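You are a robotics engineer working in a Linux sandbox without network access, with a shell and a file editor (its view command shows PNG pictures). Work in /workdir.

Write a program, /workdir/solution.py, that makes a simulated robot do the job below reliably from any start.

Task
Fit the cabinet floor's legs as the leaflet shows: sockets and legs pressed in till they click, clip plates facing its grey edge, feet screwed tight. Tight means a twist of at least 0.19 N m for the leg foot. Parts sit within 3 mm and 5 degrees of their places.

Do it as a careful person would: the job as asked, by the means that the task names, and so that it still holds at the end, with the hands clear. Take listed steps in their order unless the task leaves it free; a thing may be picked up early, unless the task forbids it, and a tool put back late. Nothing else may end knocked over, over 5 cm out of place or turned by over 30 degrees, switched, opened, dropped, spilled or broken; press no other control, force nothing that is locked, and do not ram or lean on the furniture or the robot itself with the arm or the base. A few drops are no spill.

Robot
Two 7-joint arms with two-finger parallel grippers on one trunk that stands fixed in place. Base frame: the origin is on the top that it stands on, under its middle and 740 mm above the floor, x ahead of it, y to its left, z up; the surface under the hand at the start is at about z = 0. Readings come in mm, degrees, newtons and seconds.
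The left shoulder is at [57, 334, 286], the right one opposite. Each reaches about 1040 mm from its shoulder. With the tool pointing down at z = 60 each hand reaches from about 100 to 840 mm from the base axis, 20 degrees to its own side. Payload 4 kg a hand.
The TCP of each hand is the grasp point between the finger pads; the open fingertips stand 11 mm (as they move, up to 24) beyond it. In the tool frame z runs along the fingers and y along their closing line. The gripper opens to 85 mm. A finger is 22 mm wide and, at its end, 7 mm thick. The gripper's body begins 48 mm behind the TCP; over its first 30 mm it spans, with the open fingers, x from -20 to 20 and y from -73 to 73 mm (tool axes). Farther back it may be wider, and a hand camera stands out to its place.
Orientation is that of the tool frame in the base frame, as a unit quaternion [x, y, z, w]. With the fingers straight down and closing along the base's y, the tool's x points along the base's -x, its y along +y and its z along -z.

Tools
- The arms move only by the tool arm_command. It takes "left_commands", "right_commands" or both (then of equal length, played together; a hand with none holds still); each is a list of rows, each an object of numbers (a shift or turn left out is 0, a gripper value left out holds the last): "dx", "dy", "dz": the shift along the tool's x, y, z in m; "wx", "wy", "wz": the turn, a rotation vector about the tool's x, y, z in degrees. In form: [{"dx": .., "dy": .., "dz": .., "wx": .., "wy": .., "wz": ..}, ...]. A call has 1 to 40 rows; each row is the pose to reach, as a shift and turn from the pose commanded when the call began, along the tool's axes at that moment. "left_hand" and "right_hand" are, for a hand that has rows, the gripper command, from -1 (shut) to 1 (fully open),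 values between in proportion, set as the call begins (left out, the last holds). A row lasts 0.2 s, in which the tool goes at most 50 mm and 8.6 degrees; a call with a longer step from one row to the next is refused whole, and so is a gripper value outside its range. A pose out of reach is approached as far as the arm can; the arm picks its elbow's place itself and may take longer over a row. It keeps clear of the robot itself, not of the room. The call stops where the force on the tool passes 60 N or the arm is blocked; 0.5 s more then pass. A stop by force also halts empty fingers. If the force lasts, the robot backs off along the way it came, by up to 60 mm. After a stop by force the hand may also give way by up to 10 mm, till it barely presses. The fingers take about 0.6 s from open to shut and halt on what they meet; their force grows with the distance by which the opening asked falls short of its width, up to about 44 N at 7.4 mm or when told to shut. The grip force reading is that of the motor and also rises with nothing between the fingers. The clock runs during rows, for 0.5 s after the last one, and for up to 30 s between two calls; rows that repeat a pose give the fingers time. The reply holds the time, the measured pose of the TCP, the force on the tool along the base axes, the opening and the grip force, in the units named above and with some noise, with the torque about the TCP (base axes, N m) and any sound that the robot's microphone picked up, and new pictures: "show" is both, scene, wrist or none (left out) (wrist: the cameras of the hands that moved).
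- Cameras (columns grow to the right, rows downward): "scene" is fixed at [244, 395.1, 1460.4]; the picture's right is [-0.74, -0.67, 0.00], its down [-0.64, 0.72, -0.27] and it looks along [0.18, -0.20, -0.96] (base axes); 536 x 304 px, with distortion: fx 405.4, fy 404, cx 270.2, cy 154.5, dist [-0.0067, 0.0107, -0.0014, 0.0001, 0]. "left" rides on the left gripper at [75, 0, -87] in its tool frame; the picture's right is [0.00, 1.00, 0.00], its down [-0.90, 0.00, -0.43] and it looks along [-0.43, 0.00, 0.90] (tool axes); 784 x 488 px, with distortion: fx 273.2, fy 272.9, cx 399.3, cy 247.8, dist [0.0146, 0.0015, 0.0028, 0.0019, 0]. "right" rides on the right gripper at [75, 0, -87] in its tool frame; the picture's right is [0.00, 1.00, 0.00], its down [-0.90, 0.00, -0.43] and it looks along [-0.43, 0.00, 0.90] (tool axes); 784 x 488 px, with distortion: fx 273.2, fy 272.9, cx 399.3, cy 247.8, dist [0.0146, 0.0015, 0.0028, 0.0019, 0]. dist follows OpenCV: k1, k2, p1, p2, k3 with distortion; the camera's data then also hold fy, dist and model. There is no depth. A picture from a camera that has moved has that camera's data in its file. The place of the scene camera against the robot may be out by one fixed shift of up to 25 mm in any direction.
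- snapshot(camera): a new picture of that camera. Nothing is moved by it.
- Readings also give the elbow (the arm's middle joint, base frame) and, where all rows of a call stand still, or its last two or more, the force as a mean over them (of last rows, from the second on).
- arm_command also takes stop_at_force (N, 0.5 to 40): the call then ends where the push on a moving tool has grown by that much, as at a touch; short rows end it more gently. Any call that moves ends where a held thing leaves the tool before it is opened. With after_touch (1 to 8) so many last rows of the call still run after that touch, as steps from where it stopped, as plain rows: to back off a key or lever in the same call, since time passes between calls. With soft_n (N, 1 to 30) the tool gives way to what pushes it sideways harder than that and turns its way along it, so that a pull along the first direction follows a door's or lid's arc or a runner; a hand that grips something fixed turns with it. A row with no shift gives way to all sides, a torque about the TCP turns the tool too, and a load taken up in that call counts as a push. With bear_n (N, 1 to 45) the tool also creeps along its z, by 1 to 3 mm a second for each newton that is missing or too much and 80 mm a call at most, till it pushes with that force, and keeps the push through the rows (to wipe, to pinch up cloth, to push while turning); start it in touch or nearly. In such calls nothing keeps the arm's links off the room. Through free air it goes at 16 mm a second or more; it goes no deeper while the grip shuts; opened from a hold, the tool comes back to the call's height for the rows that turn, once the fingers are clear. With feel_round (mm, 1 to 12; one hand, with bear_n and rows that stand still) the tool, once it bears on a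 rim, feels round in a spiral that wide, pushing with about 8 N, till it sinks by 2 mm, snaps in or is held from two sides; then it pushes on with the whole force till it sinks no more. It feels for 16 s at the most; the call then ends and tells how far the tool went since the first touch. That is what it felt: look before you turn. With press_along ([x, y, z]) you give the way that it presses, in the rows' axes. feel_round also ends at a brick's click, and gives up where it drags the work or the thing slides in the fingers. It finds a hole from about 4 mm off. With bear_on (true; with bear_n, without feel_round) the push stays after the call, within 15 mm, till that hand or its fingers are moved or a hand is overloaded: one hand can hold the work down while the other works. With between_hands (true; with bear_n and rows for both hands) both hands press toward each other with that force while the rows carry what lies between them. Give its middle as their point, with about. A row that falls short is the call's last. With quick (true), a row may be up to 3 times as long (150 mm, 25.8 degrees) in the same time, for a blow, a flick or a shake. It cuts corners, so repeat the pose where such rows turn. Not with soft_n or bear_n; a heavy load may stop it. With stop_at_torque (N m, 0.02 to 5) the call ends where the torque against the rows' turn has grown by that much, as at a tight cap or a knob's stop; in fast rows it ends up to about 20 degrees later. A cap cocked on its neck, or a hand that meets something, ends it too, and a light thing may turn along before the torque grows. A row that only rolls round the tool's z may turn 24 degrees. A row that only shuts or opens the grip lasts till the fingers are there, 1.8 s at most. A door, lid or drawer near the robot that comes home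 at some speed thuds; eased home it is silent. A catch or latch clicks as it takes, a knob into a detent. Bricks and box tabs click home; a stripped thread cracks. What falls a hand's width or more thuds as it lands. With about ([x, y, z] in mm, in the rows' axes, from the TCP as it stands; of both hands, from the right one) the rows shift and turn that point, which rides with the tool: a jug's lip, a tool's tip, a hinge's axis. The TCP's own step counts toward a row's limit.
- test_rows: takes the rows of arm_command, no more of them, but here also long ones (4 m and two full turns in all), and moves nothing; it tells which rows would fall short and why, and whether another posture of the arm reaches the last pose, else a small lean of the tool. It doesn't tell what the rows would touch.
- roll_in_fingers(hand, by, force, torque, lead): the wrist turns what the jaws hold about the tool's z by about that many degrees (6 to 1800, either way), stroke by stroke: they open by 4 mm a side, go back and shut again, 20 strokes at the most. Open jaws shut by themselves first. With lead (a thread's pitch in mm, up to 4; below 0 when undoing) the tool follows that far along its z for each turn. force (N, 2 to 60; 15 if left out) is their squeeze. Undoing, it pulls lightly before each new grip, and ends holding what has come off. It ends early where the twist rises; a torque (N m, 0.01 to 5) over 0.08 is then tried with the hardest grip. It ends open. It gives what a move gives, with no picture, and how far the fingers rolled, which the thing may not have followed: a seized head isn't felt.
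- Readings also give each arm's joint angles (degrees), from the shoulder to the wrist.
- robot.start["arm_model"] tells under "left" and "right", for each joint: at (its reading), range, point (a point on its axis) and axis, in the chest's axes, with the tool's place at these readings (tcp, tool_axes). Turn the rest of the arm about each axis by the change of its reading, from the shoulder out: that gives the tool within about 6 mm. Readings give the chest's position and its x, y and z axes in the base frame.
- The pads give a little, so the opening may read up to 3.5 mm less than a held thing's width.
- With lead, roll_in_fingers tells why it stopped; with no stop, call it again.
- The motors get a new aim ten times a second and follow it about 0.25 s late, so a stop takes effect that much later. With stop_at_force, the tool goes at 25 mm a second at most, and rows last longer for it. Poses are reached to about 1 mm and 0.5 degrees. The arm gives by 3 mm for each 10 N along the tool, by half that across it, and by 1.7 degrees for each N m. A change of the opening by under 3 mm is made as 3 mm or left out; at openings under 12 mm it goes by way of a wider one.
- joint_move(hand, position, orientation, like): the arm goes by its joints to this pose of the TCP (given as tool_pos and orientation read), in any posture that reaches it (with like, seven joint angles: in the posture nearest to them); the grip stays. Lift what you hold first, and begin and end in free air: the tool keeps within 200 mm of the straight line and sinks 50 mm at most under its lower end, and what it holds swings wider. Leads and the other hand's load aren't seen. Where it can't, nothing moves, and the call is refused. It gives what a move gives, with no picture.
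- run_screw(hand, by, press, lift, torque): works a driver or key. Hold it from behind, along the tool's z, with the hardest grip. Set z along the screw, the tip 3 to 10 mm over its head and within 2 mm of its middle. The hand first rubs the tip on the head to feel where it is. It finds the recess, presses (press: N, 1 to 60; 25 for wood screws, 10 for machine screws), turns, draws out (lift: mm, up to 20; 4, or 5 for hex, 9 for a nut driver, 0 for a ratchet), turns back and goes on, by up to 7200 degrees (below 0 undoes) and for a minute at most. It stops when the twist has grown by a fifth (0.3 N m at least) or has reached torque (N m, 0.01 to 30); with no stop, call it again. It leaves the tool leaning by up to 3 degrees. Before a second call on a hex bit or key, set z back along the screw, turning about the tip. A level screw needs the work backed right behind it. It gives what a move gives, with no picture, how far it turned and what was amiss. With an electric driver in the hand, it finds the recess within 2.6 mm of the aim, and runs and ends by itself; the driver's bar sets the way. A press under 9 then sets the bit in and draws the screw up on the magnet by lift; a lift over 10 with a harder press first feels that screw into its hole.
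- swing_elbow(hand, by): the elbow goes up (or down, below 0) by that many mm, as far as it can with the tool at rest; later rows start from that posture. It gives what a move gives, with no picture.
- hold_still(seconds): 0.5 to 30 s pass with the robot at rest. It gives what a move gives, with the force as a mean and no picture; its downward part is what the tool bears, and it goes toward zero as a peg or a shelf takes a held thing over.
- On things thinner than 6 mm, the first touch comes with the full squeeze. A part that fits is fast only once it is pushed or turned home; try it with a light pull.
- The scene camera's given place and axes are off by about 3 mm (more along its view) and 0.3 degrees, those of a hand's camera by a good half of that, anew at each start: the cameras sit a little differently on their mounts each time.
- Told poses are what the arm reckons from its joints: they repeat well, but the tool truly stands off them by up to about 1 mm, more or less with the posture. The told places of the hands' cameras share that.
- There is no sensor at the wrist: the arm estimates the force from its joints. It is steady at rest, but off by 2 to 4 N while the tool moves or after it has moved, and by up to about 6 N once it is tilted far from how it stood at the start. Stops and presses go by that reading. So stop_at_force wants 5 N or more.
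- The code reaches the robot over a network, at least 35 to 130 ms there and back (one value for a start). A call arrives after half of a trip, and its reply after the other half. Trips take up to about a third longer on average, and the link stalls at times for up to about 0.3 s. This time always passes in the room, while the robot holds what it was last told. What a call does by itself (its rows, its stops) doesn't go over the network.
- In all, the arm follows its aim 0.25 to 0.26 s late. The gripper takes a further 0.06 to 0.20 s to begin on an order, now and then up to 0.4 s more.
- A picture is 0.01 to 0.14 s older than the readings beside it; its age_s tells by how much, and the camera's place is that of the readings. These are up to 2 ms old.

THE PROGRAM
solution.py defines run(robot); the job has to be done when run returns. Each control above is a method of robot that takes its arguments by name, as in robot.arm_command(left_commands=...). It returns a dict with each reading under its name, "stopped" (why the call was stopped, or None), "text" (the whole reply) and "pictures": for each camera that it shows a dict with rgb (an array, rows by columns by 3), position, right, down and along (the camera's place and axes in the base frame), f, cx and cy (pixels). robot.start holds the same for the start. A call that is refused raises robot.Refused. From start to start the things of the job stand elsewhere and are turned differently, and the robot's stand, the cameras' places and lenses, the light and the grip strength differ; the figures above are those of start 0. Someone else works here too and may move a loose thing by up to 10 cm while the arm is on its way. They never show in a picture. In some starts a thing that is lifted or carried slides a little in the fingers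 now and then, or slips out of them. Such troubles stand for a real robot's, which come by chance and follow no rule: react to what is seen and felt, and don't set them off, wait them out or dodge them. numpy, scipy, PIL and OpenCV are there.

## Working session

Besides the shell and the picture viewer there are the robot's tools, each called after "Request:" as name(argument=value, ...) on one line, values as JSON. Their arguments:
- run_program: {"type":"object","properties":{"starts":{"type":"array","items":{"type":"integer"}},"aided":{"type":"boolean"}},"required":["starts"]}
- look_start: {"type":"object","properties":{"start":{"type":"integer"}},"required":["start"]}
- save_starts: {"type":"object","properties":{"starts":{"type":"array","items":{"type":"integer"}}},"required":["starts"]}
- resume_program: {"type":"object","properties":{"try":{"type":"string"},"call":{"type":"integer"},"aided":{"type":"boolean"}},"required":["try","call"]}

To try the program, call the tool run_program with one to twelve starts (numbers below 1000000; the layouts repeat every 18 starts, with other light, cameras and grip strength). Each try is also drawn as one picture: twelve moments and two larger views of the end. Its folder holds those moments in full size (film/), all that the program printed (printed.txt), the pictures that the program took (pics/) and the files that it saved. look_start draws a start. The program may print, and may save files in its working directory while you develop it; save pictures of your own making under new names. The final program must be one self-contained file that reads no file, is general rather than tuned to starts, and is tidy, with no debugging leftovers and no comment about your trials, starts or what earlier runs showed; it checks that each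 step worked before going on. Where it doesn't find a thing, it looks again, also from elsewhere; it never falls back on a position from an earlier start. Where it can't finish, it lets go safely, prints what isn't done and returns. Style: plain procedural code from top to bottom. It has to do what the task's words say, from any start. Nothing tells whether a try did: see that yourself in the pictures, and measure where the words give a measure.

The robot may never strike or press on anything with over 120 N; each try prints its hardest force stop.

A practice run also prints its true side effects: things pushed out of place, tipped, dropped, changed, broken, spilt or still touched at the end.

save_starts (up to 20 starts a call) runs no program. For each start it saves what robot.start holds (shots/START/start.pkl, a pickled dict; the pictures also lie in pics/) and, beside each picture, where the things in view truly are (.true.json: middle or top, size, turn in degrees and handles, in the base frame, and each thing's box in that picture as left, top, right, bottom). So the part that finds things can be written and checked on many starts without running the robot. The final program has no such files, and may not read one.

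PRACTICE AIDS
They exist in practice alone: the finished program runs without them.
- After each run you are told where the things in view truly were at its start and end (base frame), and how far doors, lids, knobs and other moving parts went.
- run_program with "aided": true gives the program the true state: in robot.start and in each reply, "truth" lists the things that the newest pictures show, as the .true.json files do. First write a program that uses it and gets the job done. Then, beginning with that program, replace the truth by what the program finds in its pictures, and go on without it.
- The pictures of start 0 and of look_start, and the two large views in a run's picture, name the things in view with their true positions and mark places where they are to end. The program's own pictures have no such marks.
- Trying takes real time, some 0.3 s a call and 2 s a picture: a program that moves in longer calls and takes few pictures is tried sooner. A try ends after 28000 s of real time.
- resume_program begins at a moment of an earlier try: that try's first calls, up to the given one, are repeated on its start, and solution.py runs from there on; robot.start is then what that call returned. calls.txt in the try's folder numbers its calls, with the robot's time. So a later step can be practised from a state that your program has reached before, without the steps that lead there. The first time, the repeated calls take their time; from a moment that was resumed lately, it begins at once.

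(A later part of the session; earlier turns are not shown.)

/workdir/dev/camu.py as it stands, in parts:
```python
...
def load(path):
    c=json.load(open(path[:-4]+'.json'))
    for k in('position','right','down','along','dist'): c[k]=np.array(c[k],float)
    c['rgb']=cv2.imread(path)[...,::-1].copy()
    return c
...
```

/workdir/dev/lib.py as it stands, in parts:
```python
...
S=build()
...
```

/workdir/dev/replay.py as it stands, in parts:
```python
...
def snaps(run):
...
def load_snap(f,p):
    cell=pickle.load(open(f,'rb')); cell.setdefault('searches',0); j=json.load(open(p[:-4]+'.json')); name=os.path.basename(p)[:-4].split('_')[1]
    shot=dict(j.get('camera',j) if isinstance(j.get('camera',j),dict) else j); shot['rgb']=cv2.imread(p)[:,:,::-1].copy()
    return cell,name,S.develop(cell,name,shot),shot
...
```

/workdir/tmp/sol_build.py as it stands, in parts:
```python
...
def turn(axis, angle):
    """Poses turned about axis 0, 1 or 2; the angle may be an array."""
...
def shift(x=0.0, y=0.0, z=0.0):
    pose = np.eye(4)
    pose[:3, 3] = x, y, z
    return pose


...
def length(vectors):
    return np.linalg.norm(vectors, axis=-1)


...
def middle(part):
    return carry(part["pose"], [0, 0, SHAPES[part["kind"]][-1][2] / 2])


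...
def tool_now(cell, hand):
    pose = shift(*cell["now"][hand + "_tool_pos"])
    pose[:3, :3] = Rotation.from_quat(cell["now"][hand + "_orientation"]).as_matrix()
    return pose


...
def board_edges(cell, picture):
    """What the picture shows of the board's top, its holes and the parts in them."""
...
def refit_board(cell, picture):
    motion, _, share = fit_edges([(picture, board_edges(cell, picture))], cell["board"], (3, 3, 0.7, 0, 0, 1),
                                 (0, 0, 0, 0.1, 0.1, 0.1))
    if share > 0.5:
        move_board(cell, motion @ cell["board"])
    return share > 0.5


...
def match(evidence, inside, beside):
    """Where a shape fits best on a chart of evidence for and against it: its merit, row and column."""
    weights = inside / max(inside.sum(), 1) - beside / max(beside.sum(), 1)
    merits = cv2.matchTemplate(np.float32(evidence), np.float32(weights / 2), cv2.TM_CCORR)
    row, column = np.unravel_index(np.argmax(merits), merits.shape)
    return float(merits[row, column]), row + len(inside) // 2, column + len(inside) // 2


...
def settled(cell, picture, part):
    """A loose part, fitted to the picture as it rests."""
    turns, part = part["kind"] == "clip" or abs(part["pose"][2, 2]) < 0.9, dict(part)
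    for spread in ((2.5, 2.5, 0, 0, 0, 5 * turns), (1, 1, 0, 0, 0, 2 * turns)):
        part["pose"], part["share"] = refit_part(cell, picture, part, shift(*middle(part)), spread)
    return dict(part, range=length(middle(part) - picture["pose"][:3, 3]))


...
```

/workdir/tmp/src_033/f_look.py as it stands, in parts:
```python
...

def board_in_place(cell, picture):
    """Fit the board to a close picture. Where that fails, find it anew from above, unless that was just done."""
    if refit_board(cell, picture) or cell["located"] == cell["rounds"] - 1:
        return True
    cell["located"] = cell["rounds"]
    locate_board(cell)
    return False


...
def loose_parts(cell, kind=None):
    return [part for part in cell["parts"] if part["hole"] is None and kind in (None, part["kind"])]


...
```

```bash
cd /workdir && grep -n "^##" runs/034_start62/log.txt | sed -n '/^638:/,$p' | cut -c1-120 | grep -v "> .* OK"; sed -n 821,836p runs/034_start62/log.txt | cut -c1-190
```

```text
638:## put_down right foot [0, 1, 2, 3]
640:## -> put_down FAILED
654:## pick_up right foot[126.1, -22.3, 20.3] m1.65 lean 15 width 53
669:## put_down right foot [0, 1, 2, 3]
686:## screw_home foot hole 0
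703:## pick_up right foot[316.1, -62.5, 20.3] m1.61 lean 15 width 53
718:## put_down right foot [1, 2, 3]
737:## screw_home foot hole 2
757:## pick_up left foot[217.4, -280.3, 20.3] m1.21 lean 0 width 53
771:## put_down left foot [1, 3]
788:## screw_home foot hole 1
805:## pick_up left foot[165.6, 228.7, 20.3] tilt180>0 m1.03 lean 135 width 40
821:## put_down left foot [3]
841:## -> put_down FAILED
842:## pick_up left foot[312.0, 155.0, 44.0] tilt78>-135 lean 90 width 53
856:## put_down left foot [3]
870:## -> put_down FAILED
871:## pick_up left foot[312.0, 155.0, 44.0] tilt78>-120 lean 90 width 53
885:## put_down left foot [3]
899:## -> put_down FAILED
900:## pick_up left foot[312.0, 155.0, 44.0] tilt78>-120 lean 90 width 53
915:## put_down left foot [3]
937:## -> put_down FAILED
938:## pick_up right foot[312.3, 200.0, 44.0] tilt78>150 lean 60 width 53
955:## put_down right foot [3]
975:## screw_home foot hole 3
## put_down left foot [3]
443 t1132 joint l  -> [574.1, 144.0, 265.7] F [-0.9, -1.8, -0.2] Tz -0.02 gap 38.4 q [-8, 30, -18, 84, -22, 60, -29]  
444 t1134 joint l  -> [570.7, 101.4, 233.3] F [2.7, 0.7, -2.4] Tz -0.09 gap 38.4 q [10, 21, -17, 105, 12, 24, -12]  
445 t1138 joint l  -> [417.8, -67.6, 267.6] F [1.3, -1.3, -1.3] Tz -0.09 gap 38.4 q [27, 13, -17, 126, 44, -11, 7]  
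446 t1142 joint l  -> [456.3, 3.2, 227.4] F [1.5, -1.5, -1.4] Tz -0.09 gap 38.4 q [19, 16, -10, 122, 104, -18, -10]  
447 t1146 joint l  -> [473.5, 178.0, 154.7] F [1.0, -2.4, 0.4] Tz 0.04 gap 38.4 q [14, 20, 1, 119, 157, -27, -22]  
448 t1148 joint l  -> [383.6, 182.7, 104.2] F [-0.8, -0.6, -0.7] Tz -0.18 gap 38.4 q [6, 33, 1, 112, 151, -53, -20]  
449 t1150 joint l  -> [326.6, 170.3, 131.3] F [-0.3, -1.5, -2.9] Tz -0.35 gap 38.4 q [-4, 46, -1, 106, 146, -79, -19]  
450 snap left
   # refit check_hold foot[312.0, 156.0, 123.4] tilt78>-135 m1.05 moved [0.5, 0.6, -0.2] turned [0.3, -0.3, -0.0] share 0.38
   # refit check_hold foot[311.4, 155.3, 129.0] tilt68>-135 m1.05 moved [-0.2, -0.1, 5.3] turned [-6.8, 6.9, 0.0] share 0.45
   # refit check_hold foot[313.9, 158.1, 118.7] tilt69>-135 m1.05 moved [2.3, 2.7, 4.1] turned [-6.4, 6.5, 0.0] share 0.60
   # refit check_hold foot[312.1, 155.8, 111.0] tilt75>-135 m1.05 moved [0.6, 0.3, 5.4] turned [-2.3, 2.3, 0.0] share 0.53
   # refit check_hold foot[309.1, 153.7, 124.4] tilt70>-135 m1.05 moved [3.0, 3.6, 5.7] turned [-5.7, 5.7, 0.0] share 0.40
   # refit check_hold foot[298.9, 143.4, 110.2] tilt78>-135 m1.05 moved [-1.9, -1.4, -3.7] turned [0.2, -0.2, -0.0] share 0.46
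   # held now foot[313.9, 158.1, 118.7] tilt69>-135 m1.05
```

```bash
cd /workdir && sed -n 618,672p runs/034_start73/log.txt | grep -v "refit check" | cut -c1-230
```

```text
328 t655 joint r  -> [441.3, 28.2, 159.7] F [1.2, -2.2, -1.7] Tz 0.1 gap 53.6 q [42, 37, -1, 83, 1, 61, 136]  
329 t658 joint r  -> [198.4, 284.7, 205.4] F [0.0, -0.8, -1.2] Tz 0.06 gap 53.6 q [77, 49, -1, 49, 1, 82, 147]  
330 snap right
   # held now foot[198.8, 285.2, 180.3] m1.72
   # board [264.0, 149.4] 179.97 share 0.75 True
331 t661 arm_c r stop_at_=10 n=9 to=[-0.5, -0.5, 42.7, -0.0, 1.2, 0.0] -> [198.7, 284.0, 161.2] F [1.0, -1.2, 2.7] Tz 0.02 gap 53.6 q [76, 52, -2, 52, 1, 77, 147]  
332 t665 arm_c r stop_at_=8 n=18 to=[-0.9, -0.0, 34.7, -0.0, 0.0, 0.0] -> [199.1, 284.6, 136.4] F [0.1, 0.6, 0.4] Tz 0.0 gap 53.6 q [76, 53, -3, 54, 1, 74, 147]  ['stopped in row 18 (right hand): TOUCH']
   # insert True lower face 91.0
333 t666 arm_c r right_ha=0.62 n=1 to=[0, 0, 0, 0, 0, 0] -> [199.1, 284.5, 136.2] F [-0.1, 0.7, 0.8] Tz -0.05 gap 68.9 q [76, 53, -3, 54, 1, 74, 147]  
334 t667 arm_c r n=3 to=[2.3, 0.1, -89.8, 0.1, 0.0, 0.0] -> [199.5, 284.7, 226.1] F [2.1, -1.3, -1.1] Tz -0.07 gap 68.9 q [75, 50, -4, 43, 2, 88, 147]  
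## -> put_down OK
## screw_home foot hole 0
335 t669 joint r  -> [199.3, 284.5, 187.9] F [0.2, -1.6, 1.1] Tz 0.02 gap 69.2 q [77, 50, 0, 51, 0, 79, 148]  
336 snap right
   # board [263.2, 149.5] -179.99 share 0.82 True
337 t670 arm_c r right_ha=0.62 n=1 to=[0, 0, 0, 0, 0, 0] -> [199.5, 284.3, 187.5] F [0.0, -1.4, 1.1] Tz 0.0 gap 68.9 q [77, 50, 0, 51, 0, 79, 148]  
338 t670 arm_c r n=1 to=[0.6, 0.7, 7.9, -0.0, -0.0, -0.0] -> [197.3, 284.5, 179.1] F [0.5, 0.2, 2.3] Tz 0.0 gap 68.9 q [77, 50, 0, 52, 0, 78, 148]  
339 t673 arm_c r stop_at_=10 n=9 to=[0.0, 0.0, 42.5, -0.0, 0.0, -0.0] -> [198.1, 285.0, 136.9] F [1.6, 0.3, 0.6] Tz -0.03 gap 68.9 q [77, 52, -1, 56, 1, 72, 147]  
340 t674 arm_c r right_ha=0.06 n=1 to=[0, 0, 0, 0, 0, 0] -> [198.7, 284.8, 138.2] F [3.4, -0.6, 1.0] Tz -0.14 gap 53.6 q [77, 52, -1, 56, 0, 72, 147]  
341 t677 roll_ r by=1300 force=20 torque=0.35 lead=3.0 -> [199.0, 284.9, 138.2] F [-0.9, -3.5, -1.5] Tz -0.13 gap 53.6 q [77, 52, -1, 56, 0, 72, 148]  ['fingers rolled: 0.0', 'strokes: 0', 'stopped: the arm has no room for the str
342 t678 arm_c r right_ha=0.62 n=1 to=[0, 0, 0, 0, 0, 0] -> [199.1, 284.9, 138.0] F [-0.8, -1.5, -1.8] Tz -0.08 gap 69.2 q [77, 52, -1, 56, 0, 72, 148]  
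343 t679 arm_c r n=2 to=[-0.1, 0.1, -39.8, -0.0, 0.1, 0.0] -> [199.7, 284.0, 179.1] F [0.1, -3.2, -2.7] Tz -0.15 gap 69.2 q [76, 50, -2, 53, 1, 77, 147]  
344 t680 arm_c r right_ha=-1.0 n=1 to=[0, 0, 0, 0, 0, 0] -> [199.5, 284.3, 178.5] F [1.3, -2.3, -0.9] Tz -0.05 gap 0.0 q [76, 50, -1, 52, 1, 77, 147]  
345 t683 arm_c r stop_at_=8 n=14 to=[-0.1, -0.2, 40.7, -0.0, 0.0, 0.0] -> [199.8, 284.8, 156.9] F [2.6, -2.4, 2.7] Tz 0.03 gap 0.0 q [76, 51, -2, 54, 1, 74, 147]  ['stopped in row 10 (right hand): TOUCH']
   # top True proud 9.1
346 t684 arm_c r n=2 to=[0.1, 0.3, -50.0, -0.0, 0.0, 0.0] -> [199.3, 284.6, 207.5] F [0.7, 1.6, -2.5] Tz -0.02 gap 0.0 q [76, 49, -3, 49, 2, 82, 147]  
## -> screw_home FAILED
## screw_home foot hole 0
347 t685 joint r  -> [198.3, 284.5, 186.9] F [-1.6, -0.6, 4.2] Tz -0.07 gap 0.0 q [77, 50, 0, 52, 0, 79, 148]  
348 snap right
   # board [263.4, 149.8] 179.98 share 0.78 True
349 t686 arm_c r right_ha=0.62 n=1 to=[0, 0, 0, 0, 0, 0] -> [198.3, 284.4, 187.6] F [-1.7, -0.4, -0.4] Tz 0.05 gap 69.2 q [77, 50, 0, 51, 0, 79, 148]  
350 t687 arm_c r n=1 to=[-0.4, 0.0, 7.9, 0.0, 0.0, 0.0] -> [198.4, 284.5, 179.5] F [0.9, -0.6, 1.6] Tz 0.0 gap 69.2 q [77, 50, 0, 52, 0, 78, 148]  
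351 t690 arm_c r stop_at_=10 n=9 to=[0.0, -0.0, 42.8, -0.0, 0.0, 0.0] -> [198.4, 284.7, 136.0] F [0.1, -2.4, 1.0] Tz -0.01 gap 69.2 q [77, 52, -1, 56, 1, 72, 147]  
352 t691 arm_c r right_ha=0.06 n=1 to=[0, 0, 0, 0, 0, 0] -> [198.8, 284.3, 136.8] F [-0.1, -1.3, 0.6] Tz 0.03 gap 53.6 q [77, 52, -1, 56, 1, 72, 148]  
353 t693 roll_ r by=1300 force=20 torque=0.35 lead=3.0 -> [198.8, 284.3, 136.8] F [-0.3, -1.3, 0.8] Tz 0.02 gap 53.6 q [77, 52, -1, 56, 1, 72, 148]  ['fingers rolled: 0.0', 'strokes: 0', 'stopped: the wrist has no room to roll']
354 t694 arm_c r right_ha=0.62 n=1 to=[0, 0, 0, 0, 0, 0] -> [198.8, 284.3, 136.7] F [-0.4, -1.1, 0.6] Tz 0.05 gap 69.2 q [77, 52, -1, 56, 1, 72, 148]  
355 t695 arm_c r n=2 to=[0.1, 0.1, -39.9, -0.0, 0.0, -0.0] -> [198.0, 284.4, 177.7] F [-1.6, 0.0, -2.0] Tz -0.04 gap 69.2 q [77, 50, -1, 52, 1, 78, 147]  
356 t697 arm_c r right_ha=-1.0 n=1 to=[0, 0, 0, 0, 0, 0] -> [197.8, 284.4, 177.1] F [-1.2, -0.3, -1.8] Tz -0.03 gap 0.0 q [77, 50, -1, 52, 1, 78, 147]  
357 t700 arm_c r stop_at_=8 n=14 to=[-0.1, -0.1, 39.3, -0.0, 0.0, -0.0] -> [198.6, 284.9, 156.9] F [1.6, -0.9, 1.3] Tz 0.04 gap 0.0 q [76, 51, -2, 54, 1, 75, 147]  ['stopped in row 10 (right hand): TOUCH']
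   # top True proud 9.1
358 t701 arm_c r n=2 to=[0.2, -0.0, -50.0, -0.0, 0.0, 0.0] -> [198.3, 284.5, 206.8] F [-1.6, -1.3, -1.1] Tz -0.07 gap 0.0 q [76, 49, -2, 49, 2, 82, 147]  
## -> screw_home FAILED
## screw_home foot hole 0
359 t706 joint r  -> [294.0, 312.6, 277.4] F [-1.9, -2.5, -1.9] Tz -0.08 gap 0.0 q [72, 48, 3, 40, 1, 81, 57]  
360 t712 joint r  -> [387.3, 317.4, 360.7] F [-0.4, -2.7, -0.8] Tz 0.02 gap 0.0 q [68, 46, 10, 32, -2, 80, -33]  
361 t714 joint r  -> [197.9, 284.5, 187.3] F [1.7, -1.4, -0.6] Tz -0.07 gap 0.0 q [77, 50, 0, 52, 0, 79, -77]  
362 snap right
   # board [264.2, 150.2] -179.94 share 0.70 True
```

```bash
cd /workdir && sed -n 672,686p runs/034_start73/log.txt | cut -c1-300; echo; sed -n 341,341p runs/034_start73/calls.txt | cut -c1-200; grep -h "roll_" runs/03[134]*/log.txt | sed 's/.*strokes/strokes/' | sed 's/[0-9.]\+/N/g' | sort | uniq -c; grep -h "roll_" runs/034_start73/log.txt | sed 's/.*q \[/q [/' | cut -c1-220;  grep -h "roll_" runs/03[134]*/log.txt | grep "no room" | sed 's/.*-> \[/[/' | cut -c1-220
```

```text
   # board [264.2, 150.2] -179.94 share 0.70 True
363 t716 arm_c r right_ha=0.62 n=1 to=[0, 0, 0, 0, 0, 0] -> [197.8, 284.7, 187.6] F [-0.3, -0.3, 1.6] Tz 0.11 gap 68.9 q [77, 50, 0, 51, 0, 79, -77]  
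364 t717 arm_c r n=1 to=[0.6, -0.3, 7.9, 0.0, -0.0, -0.1] -> [199.4, 285.1, 179.9] F [1.1, 0.1, 0.3] Tz -0.01 gap 68.9 q [77, 50, 0, 52, 0, 78, -77]  
365 t719 arm_c r stop_at_=10 n=9 to=[0.0, 0.0, 43.2, -0.0, 0.0, -0.0] -> [199.0, 285.3, 136.3] F [-0.3, -1.3, 1.4] Tz -0.02 gap 68.9 q [77, 52, 0, 56, 0, 72, -77]  
366 t721 arm_c r right_ha=0.06 n=1 to=[0, 0, 0, 0, 0, 0] -> [199.4, 284.9, 137.0] F [-0.8, -2.2, 3.4] Tz -0.08 gap 53.6 q [77, 52, 0, 56, 0, 72, -77]  
367 t781 roll_ r by=1300 force=20 torque=0.35 lead=3.0 -> [199.2, 284.4, 131.1] F [-0.1, -0.9, 0.9] Tz 0.02 gap 66.0 q [86, 53, 21, 57, -18, 72, -157]  ['fingers rolled: 810.0', 'strokes: 6']
368 t819 roll_ r by=1300 force=20 torque=0.35 lead=3.0 -> [199.3, 284.9, 129.4] F [-1.4, -0.7, 1.1] Tz -0.08 gap 66.0 q [73, 53, -10, 56, 7, 71, -29]  ['fingers rolled: 270.0', 'strokes: 4', 'stopped: the twist at the wrist rose to the torque asked for']
369 t820 arm_c r right_ha=0.62 n=1 to=[0, 0, 0, 0, 0, 0] -> [199.3, 284.9, 129.4] F [-1.3, -0.6, 1.1] Tz -0.06 gap 69.2 q [73, 53, -10, 56, 7, 71, -29]  
370 t821 arm_c r n=2 to=[-0.3, -0.5, -40.0, 0.0, -0.0, -0.0] -> [199.2, 284.6, 169.2] F [0.7, -1.2, 0.4] Tz -0.01 gap 69.2 q [73, 51, -10, 53, 7, 77, -28]  
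371 t823 arm_c r right_ha=-1.0 n=1 to=[0, 0, 0, 0, 0, 0] -> [199.3, 284.8, 169.3] F [0.6, -1.3, 0.8] Tz -0.02 gap 0.0 q [73, 51, -10, 53, 7, 77, -28]  
372 t826 arm_c r stop_at_=8 n=11 to=[0.2, 0.4, 31.5, 0.0, -0.0, -0.0] -> [199.2, 285.3, 147.9] F [1.8, -1.7, 4.2] Tz 0.09 gap 0.0 q [73, 52, -10, 55, 7, 73, -29]  ['stopped in row 11 (right hand): TOUCH']
   # top True proud 0.1
373 t826 arm_c r n=2 to=[-0.2, -0.8, -50.0, -0.0, 0.0, 0.0] -> [199.5, 284.9, 197.6] F [-0.1, 0.2, -1.9] Tz 0.0 gap 0.0 q [73, 50, -10, 50, 7, 81, -28]  
## -> screw_home OK
## pick_up right foot[343.2, -151.0, 20.3] m1.10 lean 0 width 53

341 676.6 s roll_in_fingers
      1 strokes']
    109 strokes: N', 'stopped: the twist at the wrist rose to the torque asked for']
      1 strokes: N', 'stopped: the wrist has no room to roll']
    108 strokes: N']
q [77, 52, -1, 56, 0, 72, 148]  ['fingers rolled: 0.0', 'strokes: 0', 'stopped: the arm has no room for the strokes']
q [77, 52, -1, 56, 1, 72, 148]  ['fingers rolled: 0.0', 'strokes: 0', 'stopped: the wrist has no room to roll']
q [86, 53, 21, 57, -18, 72, -157]  ['fingers rolled: 810.0', 'strokes: 6']
q [73, 53, -10, 56, 7, 71, -29]  ['fingers rolled: 270.0', 'strokes: 4', 'stopped: the twist at the wrist rose to the torque asked for']
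q [73, 60, 23, 42, -22, 81, -162]  ['fingers rolled: 990.0', 'strokes: 6']
q [68, 59, 8, 42, -8, 79, -82]  ['fingers rolled: 71.0', 'strokes: 3', 'stopped: the twist at the wrist rose to the torque asked for']
q [16, 49, -81, 119, 55, 64, 172]  ['fingers rolled: 970.0', 'strokes: 6']
q [30, 30, -49, 118, 30, 47, 71]  ['fingers rolled: 96.0', 'strokes: 3', 'stopped: the twist at the wrist rose to the torque asked for']
q [8, 47, -69, 107, 50, 63, 169]  ['fingers rolled: 940.0', 'strokes: 6']
q [18, 35, -46, 107, 33, 52, 93]  ['fingers rolled: 120.0', 'strokes: 3', 'stopped: the twist at the wrist rose to the torque asked for']
[199.0, 284.9, 138.2] F [-0.9, -3.5, -1.5] Tz -0.13 gap 53.6 q [77, 52, -1, 56, 0, 72, 148]  ['fingers rolled: 0.0', 'strokes: 0', 'stopped: the arm has no room for the strokes']
[198.8, 284.3, 136.8] F [-0.3, -1.3, 0.8] Tz 0.02 gap 53.6 q [77, 52, -1, 56, 1, 72, 148]  ['fingers rolled: 0.0', 'strokes: 0', 'stopped: the wrist has no room to roll']
```

```bash
cd /workdir && grep -h -B1 "roll_" runs/03[134]*/log.txt | grep "arm_c" | sed 's/.* q \[//; s/\].*//' | awk -F', ' '{print $7}' | sort -n | tr '\n' ' '; python3 - <<'E'
import pickle,glob
s=pickle.load(open(glob.glob('/workdir/shots/*/start.pkl')[0],'rb')); print(s['arm_model']['right']['range'])
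E
```

```text
-147 -137 -134 -134 -134 -134 -132 -132 -128 -127 -120 -119 -118 -117 -114 -107 -104 -104 -102 -95 -91 -90 -90 -89 -88 -87 -86 -82 -77 -76 -73 -66 -59 -58 -57 -56 -56 -53 -47 -46 -46 -45 -38 -34 -31 -30 -27 -24 -22 -18 -14 -14 -13 -12 -12 -7 -5 0 1 1 1 1 1 1 4 5 10 12 14 14 15 16 17 30 43 44 45 46 46 50 60 66 72 76 76 76 78 81 81 81 95 99 101 102 106 107 110 112 118 120 120 122 122 123 124 126 147 148 151 151 152 [[-175.0, 175.0], [-126.0, 126.0], [-175.0, 175.0], [2.0, 145.0], [-175.0, 175.0], [-117.0, 117.0], [-175.0, 175.0]]
```

```bash
cd /workdir && python3 - <<'E'
p='src/f_look.py'; s=open(p).read()
old=s[s.index('def board_in_place'):s.index('    cell["located"] = cell["rounds"]\n')]
new='''def board_in_place(cell, picture):
    """Fit the board to a close picture, unless the hand hides it. Where the fit fails, find the board anew from above."""
    just_found = cell["located"] == cell["rounds"] - 1
    if len(board_edges(cell, picture)) < 40 or refit_board(cell, picture) or just_found:
        return True
'''
s=s.replace(old,new); open(p,'w').write(s)
E
cat > tmp/r19.py <<'E'
exec(open('/workdir/dev/replay.py').read())
from multiprocessing import Pool
FLIP=shift(0,0,84.5)@turn(0,180)
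def job(a):
    run,s1,s2=a
    cell,name,pic2,shot=load_snap(s2[1],s2[2]); tool=S.tool_now(cell,name)
    part=min(S.loose_parts(cell,'leg'),key=lambda p:length(middle(p)-tool[:3,3]))
    if abs(part['pose'][2,2])>0.5: return None
    c1,_,pic1,_=load_snap(s1[1],s1[2]); out=[]
    c1['parts']=cell['parts']
    for c,pic in ((c1,pic1),(cell,pic2)):
        r=[]
        for pose in (part['pose'],part['pose']@FLIP):
            q=S.settled(c,pic,dict(part,pose=pose)); r.append(q['share'])
        out+=r
    lean=np.degrees(np.arccos(np.clip(-(tool[:3,2]@part['pose'][:3,2]),-1,1)))
    return run,s1[0],round(lean),np.round(out,2).tolist()
jobs=[]
for d in sorted(glob.glob('/workdir/runs/03[134]*')):
    run=os.path.basename(d); ss=list(snaps(run))
    for a,b in zip(ss,ss[1:]):
        if a[3][0]==b[3][0] and ' leg[' in a[3][0] and a[3][0].startswith('pick_up') and 'refit pick_up' in b[3][1]: jobs.append((run,a,b))
R=[r for r in Pool(2).map(job,jobs) if r]; pickle.dump(R,open('/workdir/tmp/r19.pkl','wb'))
A=np.array([r[3] for r in R]); print(len(R))
print('over ',np.percentile(A[:,0]-A[:,1],[0,2,5,10,25,50]).round(2)); print('grasp',np.percentile(A[:,2]-A[:,3],[0,2,5,10,25,50]).round(2))
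for r in sorted(R,key=lambda r:r[3][0]-r[3][1])[:8]: print(r)
print()
for r in sorted(R,key=lambda r:r[3][2]-r[3][3])[:8]: print(r)
E
OMP_NUM_THREADS=1 python3 tmp/r19.py
```

```text
142
over  [0.02 0.1  0.12 0.15 0.2  0.25]
grasp [-0.21 -0.13 -0.06  0.01  0.17  0.28]
('031_start37', 493, 60, [0.64, 0.62, 0.7, 0.55])
('033_start50', 205, 60, [0.7, 0.64, 0.77, 0.54])
('034_start59', 132, 45, [0.71, 0.62, 0.7, 0.71])
('033_start47', 253, 45, [0.74, 0.64, 0.54, 0.68])
('033_start56', 156, 60, [0.66, 0.55, 0.73, 0.43])
('033_start47', 177, 60, [0.71, 0.59, 0.73, 0.58])
('033_start55', 225, 90, [0.7, 0.58, 0.64, 0.37])
('034_start60', 250, 110, [0.66, 0.54, 0.76, 0.41])

('033_start51', 145, 45, [0.77, 0.51, 0.53, 0.74])
('034_start59', 180, 45, [0.7, 0.55, 0.56, 0.73])
('033_start47', 253, 45, [0.74, 0.64, 0.54, 0.68])
('031_start39', 131, 45, [0.79, 0.58, 0.41, 0.54])
('034_start64', 186, 45, [0.78, 0.42, 0.4, 0.51])
('033_start43', 192, 45, [0.8, 0.54, 0.61, 0.7])
('033_start41', 154, 45, [0.75, 0.56, 0.59, 0.67])
('031_start40', 165, 45, [0.85, 0.47, 0.62, 0.68])
```

```bash
cd /workdir && cat > tmp/r20.py <<'E'
import glob,re,os,numpy as np
wrap=lambda a:(a+180)%360-180
far=[];close=[]
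for d in sorted(glob.glob('/workdir/runs/03[134]*')):
    L=open(d+'/log.txt').read().split('\n'); ev=[]; cur=None
    for i,l in enumerate(L):
        m=re.match(r'## pick_up (\w+) leg\[([-\d.]+), ([-\d.]+), ([-\d.]+)\] tilt90>(-?\d+)( m[\d.]+)? lean (\d+)',l)
        if m: cur={'p':np.array([float(m[2]),float(m[3])]),'dir':int(m[5]),'m':m[6],'lean':m[7],'line':i+1,'again':None}; ev.append(cur)
        elif l.startswith('## pick_up'): cur=None
        m=re.match(r'   # again leg\[([-\d.]+), ([-\d.]+), ([-\d.]+)\] tilt90>(-?\d+) m([\d.]+) share ([\d.]+)',l)
        if m and cur and cur['again'] is None: cur['again']=(int(m[4]),float(m[5]),float(m[6]))
        if l.startswith('## -> pick_up') and cur: cur['ok']='OK' in l; cur=None
    for k,e in enumerate(ev):
        fin=next((f for f in ev[k:] if f.get('ok') and np.linalg.norm(f['p']-e['p'])<15),None)
        if not fin or not e['m'] or not e['again']: continue
        t=fin['again'][0]; first=not any(np.linalg.norm(f['p']-e['p'])<15 for f in ev[:k])
        fw=abs(wrap(e['dir']-t)); cw=abs(wrap(e['again'][0]-t))
        if first: far.append(fw>90)
        close.append((cw>90,e['again'][1],e['again'][2]))
        if cw>30 or fw>30: print(os.path.basename(d),e['line'],'planned off',fw,e['m'],'lean',e['lean'],'close off',cw,e['again'][1:])
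print(len(far),sum(far),len(close),sum(c[0] for c in close))
g=np.array([c[1:] for c in close if not c[0]]); print(np.percentile(g,[0,2,5,10,50],axis=0).T)
E
python3 tmp/r20.py
```

```text
033_start41 404 planned off 177  m1.45 lean 45 close off 0 (1.67, 0.79)
033_start47 440 planned off 177  m1.40 lean 110 close off 1 (1.53, 0.77)
033_start50 328 planned off 177  m1.58 lean 45 close off 1 (1.34, 0.76)
033_start51 309 planned off 176  m1.37 lean 60 close off 0 (1.83, 0.89)
033_start51 420 planned off 176  m1.34 lean 90 close off 0 (1.58, 0.74)
033_start56 265 planned off 177  m1.60 lean 45 close off 0 (1.3, 0.84)
034_start57 334 planned off 179  m1.43 lean 60 close off 1 (1.57, 0.81)
034_start59 236 planned off 176  m1.61 lean 45 close off 1 (1.47, 0.76)
034_start59 383 planned off 180  m1.38 lean 60 close off 1 (1.58, 0.82)
034_start62 466 planned off 173  m1.11 lean 130 close off 0 (1.45, 0.74)
034_start64 282 planned off 177  m1.29 lean 60 close off 0 (1.53, 0.83)
116 11 128 0
[[1.3    1.3354 1.39   1.42   1.55  ]
 [0.65   0.6708 0.6935 0.707  0.77  ]]
```

```bash
cd /workdir && sed -n 160,186p runs/034_start63/log.txt | cut -c1-175; echo ......; sed -n 675,700p runs/034_start67/log.txt | cut -c1-175
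```

```text
## pick_up left socket[272.1, 487.0, 18.2] m1.68 lean 15 width 41
85 t175 joint l  -> [343.2, 424.6, 120.3] F [1.0, -0.5, -0.2] Tz -0.1 gap 30.1 q [-18, 21, 0, 122, 1, 44, 55]  
86 t178 joint l  -> [284.2, 494.0, 125.9] F [-0.2, 1.3, -0.4] Tz 0.1 gap 30.1 q [-34, 23, 1, 119, 2, 53, 4]  
87 t180 arm_c l left_han=0.34 n=1 to=[0, 0, 0, 0, 0, 0] -> [284.2, 494.0, 125.9] F [-0.1, 1.3, -0.5] Tz 0.12 gap 56.7 q [-34, 23, 1, 119, 2, 53, 4]  
88 snap left
   #   seen socket[272.4, 486.2, 18.2] m1.71
   # again socket[272.4, 486.2, 18.2] m1.71 share 0.86
89 t181 arm_c l n=1 to=[1.9, 0.9, 14.9, 0.0, 0.0, 0.0] -> [283.1, 491.9, 110.7] F [-1.3, 2.8, 0.2] Tz 0.27 gap 56.7 q [-34, 25, 1, 120, 2, 50, 4]  
90 t185 arm_c l stop_at_=10 n=15 to=[9.1, -0.0, 69.4, 0.0, 0.0, 0.0] -> [274.3, 487.2, 41.6] F [-1.6, 1.3, 1.3] Tz 0.23 gap 56.7 q [-34, 34, 1, 125, 2, 36, 4]  
91 snap left
   # refit pick_up socket[271.5, 487.9, 18.4] m1.71 moved [-0.9, 1.6, 0.2] turned [0.0, 0.0, 0.0] share 0.11
92 t186 arm_c l left_han=0.34 n=1 to=[0, 0, 0, 0, 0, 0] -> [274.5, 487.4, 42.0] F [-1.6, 1.3, 1.4] Tz 0.22 gap 56.7 q [-34, 34, 1, 125, 2, 36, 4]  
93 t187 arm_c l n=3 to=[-11.1, 0.0, -84.3, 0.0, 0.0, 0.0] -> [284.3, 493.0, 126.8] F [-1.0, -0.5, -1.3] Tz 0.08 gap 56.7 q [-34, 23, 1, 119, 1, 53, 4]  
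## -> pick_up FAILED
## pick_up left socket[272.4, 486.2, 18.2] m1.71 lean 15 width 41
94 t188 joint l  -> [282.4, 496.1, 126.1] F [-1.0, 0.5, -0.3] Tz 0.15 gap 56.7 q [-38, 23, 2, 119, -3, 53, -4]  
95 t189 arm_c l left_han=0.34 n=1 to=[0, 0, 0, 0, 0, 0] -> [282.3, 496.1, 126.1] F [-1.2, 0.5, -0.4] Tz 0.16 gap 56.7 q [-38, 23, 2, 119, -3, 53, -4]  
96 snap left
   #   seen socket[225.8, 525.6, 18.2] m1.72
   # again None
## -> pick_up FAILED
## pick_up left socket[225.8, 525.6, 18.2] m1.72 lean 15 width 41
97 t191 joint l  -> [235.6, 535.3, 125.8] F [1.7, -0.9, 0.0] Tz 0.01 gap 56.7 q [-48, 22, 1, 120, 0, 52, 4]  
98 t192 arm_c l left_han=0.34 n=1 to=[0, 0, 0, 0, 0, 0] -> [235.6, 535.3, 125.8] F [1.6, -0.9, 0.0] Tz 0.04 gap 56.7 q [-48, 22, 1, 120, 1, 52, 3]  
99 snap left
   #     blemish 0.80 foot[236.8, 532.0, 20.3] m0.64
   #   seen socket[226.2, 525.6, 18.2] m1.65
......
## pick_up left foot[495.9, -181.0, 20.3] m1.35 lean 0 width 53
365 t872 joint l  -> [526.6, 144.9, 182.4] F [-0.9, 1.6, -0.5] Tz 0.0 gap 0.0 q [-5, 41, -37, 81, 14, 68, 86]  
366 t875 joint l  -> [510.0, -150.3, 137.5] F [0.1, 1.7, -1.4] Tz 0.01 gap 0.0 q [44, 58, -5, 45, 2, 78, 72]  
367 t876 joint l  -> [496.1, -181.5, 129.9] F [2.6, 1.4, -1.3] Tz -0.03 gap 0.0 q [50, 60, 0, 41, 0, 79, 71]  
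368 t877 arm_c l left_han=0.62 n=1 to=[0, 0, 0, 0, 0, 0] -> [496.0, -181.1, 129.0] F [3.0, 0.9, -1.7] Tz -0.04 gap 69.2 q [50, 60, 0, 41, 0, 79, 71]  
369 snap left
   #   seen foot[495.7, -181.6, 20.3] m1.78
   # again foot[495.7, -181.6, 20.3] m1.78 share 0.89
370 t878 arm_c l n=1 to=[0.6, -0.3, 15.0, -0.0, -0.0, 0.0] -> [496.0, -182.4, 115.1] F [1.6, 0.5, -2.6] Tz -0.06 gap 69.2 q [50, 60, 0, 42, 0, 77, 71]  
371 t882 arm_c l stop_at_=10 n=14 to=[0.0, 0.0, 70.0, 0.0, 0.0, -0.0] -> [496.4, -182.2, 57.3] F [1.9, -0.1, -1.2] Tz -0.06 gap 69.2 q [50, 63, 0, 47, 0, 69, 70]  ['stopped in
372 t883 arm_c l n=3 to=[-0.2, 0.4, -72.3, -0.4, 0.0, 0.0] -> [495.2, -180.4, 128.1] F [0.6, 0.8, -1.6] Tz -0.03 gap 69.2 q [49, 60, -1, 41, 0, 80, 70]  
## -> pick_up FAILED
## pick_up left foot[495.7, -181.6, 20.3] m1.78 lean 0 width 53
373 t884 joint l  -> [495.5, -182.2, 128.9] F [0.3, 1.3, -0.9] Tz -0.03 gap 69.2 q [49, 60, -1, 41, 1, 79, 85]  
374 t885 arm_c l left_han=0.62 n=1 to=[0, 0, 0, 0, 0, 0] -> [495.6, -182.2, 129.4] F [0.3, 1.1, -0.8] Tz -0.03 gap 69.2 q [49, 60, -1, 41, 1, 79, 85]  
375 snap left
   #   seen foot[553.1, -176.2, 20.3] m1.58
   # again None
## -> pick_up FAILED
## pick_up left foot[161.4, -70.8, 20.3] m1.30 lean 0 width 53
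376 t890 joint l  -> [319.3, -173.7, 136.3] F [0.9, 0.2, -0.6] Tz -0.08 gap 69.2 q [62, 43, 0, 74, 1, 62, 12]  
377 t894 joint l  -> [161.3, -70.1, 129.6] F [1.7, 0.1, -1.2] Tz 0.01 gap 69.2 q [76, 27, 1, 108, -1, 45, -60]  
378 t895 arm_c l left_han=0.62 n=1 to=[0, 0, 0, 0, 0, 0] -> [161.4, -70.2, 129.9] F [2.3, -0.7, -1.3] Tz -0.03 gap 69.2 q [76, 27, 1, 108, -1, 45, -60]  
379 snap left
   #     blemish 0.00 foot[161.7, -71.2, 20.3] m0.77
   #   seen foot[161.7, -71.2, 20.3] m1.52
```

```bash
cd /workdir && awk 'length>120{print FILENAME":"FNR": "length}' src/*.py | wc -l; awk 'length>120{print FILENAME":"FNR": "$0}' src/*.py
```

```text
24
src/a_head.py:31: HEIGHTS = {"socket": (20.0, 12.0, 11.0), "leg": (47.5, 26.0, 25.0), "clip": (109.5, 80.0, 47.0), "foot": (109.5, 92.0, 83.0)}
src/b_geom.py:68:     lowest = min(carry(pose, [x, y, z])[2] - r * length(pose[2, :2]) for x, y, r, *ends in cylinders(kind) for z in ends)
src/d_move.py:120:             k = next((j for j in range(len(fine) - 1, k, -1) if np.array_equal(advance(fine[k], fine[j]), fine[j])), k + 1)
src/e_see.py:62:             hit &= np.maximum(*[length(start + share[..., None] * flat) for share in (first, last)]) > BORES["clip"] - grow
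src/e_see.py:132:                                               (BOARD_X[1] - GREY_EDGE, BOARD_Y[1]), (BOARD_X[1] - GREY_EDGE, BOARD_Y[0]))]
src/e_see.py:163:         return np.concatenate([project(picture, carry(model, edges), picture["pose"] @ mount) for picture, edges in views])
src/e_see.py:186:             change = np.linalg.solve(slopes.T * weight @ slopes + np.eye(len(values)), slopes.T * weight @ found - values)
src/e_see.py:361:         if best is not None and best["merit"] > 1.0 - 0.1 * min(cell["searches"], 3) * (best["kind"] in cell["dropped"]):
src/f_look.py:28:             gain = weights @ plainly_seen(cell, dict(camera, pose=tools[number] @ camera["pose"], spheres=spheres), points)
src/f_look.py:61:         merits = [pose[:3, 0] @ cell["board"][:3, 0] if front_known else front_merit(cell, picture, pose) for pose in poses]
src/f_look.py:73:     """Fit the board to a close picture, unless the hand hides it. Where the fit fails, find the board anew from above."""
src/g_task.py:6:     """The ways to hold a part, the best first: how awkward each is, the tool's pose in the part's frame, the width held.
src/g_task.py:16:         holds = [(30 * (about % 180 > 0), turn(2, about) @ holds[0][1], width) for about in (0, 180, 25, -25, 155, -155)]
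src/g_task.py:17:         holds += [(40, shift(PLATE_FACE - CLIP_LENGTH / 2, 0, low) @ turn(2, about), CLIP_LENGTH) for about in (90, -90)]
src/g_task.py:68:     holes.sort(key=lambda hole: min(length(place_of(cell, hole, 0)[:3, 3] - arm["points"][0]) for arm in cell["arms"].values()))
src/g_task.py:75:         poses = [(spot @ turn(2, np.arange(0, 360, 15)))[:, None] @ alike(kind, resting(kind, *rest), 180) for spot in spots]
src/g_task.py:110:                     best = min(best, (awkward + cost + puts[key], hand, part, grip, width, joints), key=lambda plan: plan[0])
src/g_task.py:189:     merits += cell["random"].uniform(0, 2 * cell["setbacks"], len(moves)) + 10 * np.minimum(rooms.min(1) - rooms[:, 0], 0)
src/g_task.py:307:     seat, turned = nearest_tool(cell, hand, cell["board"] @ np.linalg.inv(before) @ poses @ np.linalg.inv(part["in_hand"]))
src/g_task.py:338:         plans = [best_posture(cell, hand, stacks, hand_spheres(gap), stacked_in(cell, hole)) + (hand,) for hand in hands]
src/g_task.py:345:     return hand if go_straight(cell, hand, nearest_tool(cell, hand, place_of(cell, hole, over - 8) @ upright)[0]) else None
src/g_task.py:361:                 if go_straight(cell, hand, stack[1], 5.0, stop_at_force=10) and abs(set_gap(cell, hand, width - 8) - width) < 4.5:
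src/g_task.py:403:     hand = stand_over(cell, part, PRESS_GAPS[kind], HEIGHTS[kind][2] + SHAPES[kind][-1][2] + finger_tip(PRESS_GAPS[kind]))
src/g_task.py:459:             stopped = stopped or send(cell, "roll_in_fingers", hand=hand, by=1300, force=20, torque=TWIST, lead=PITCH)["stopped"]
```

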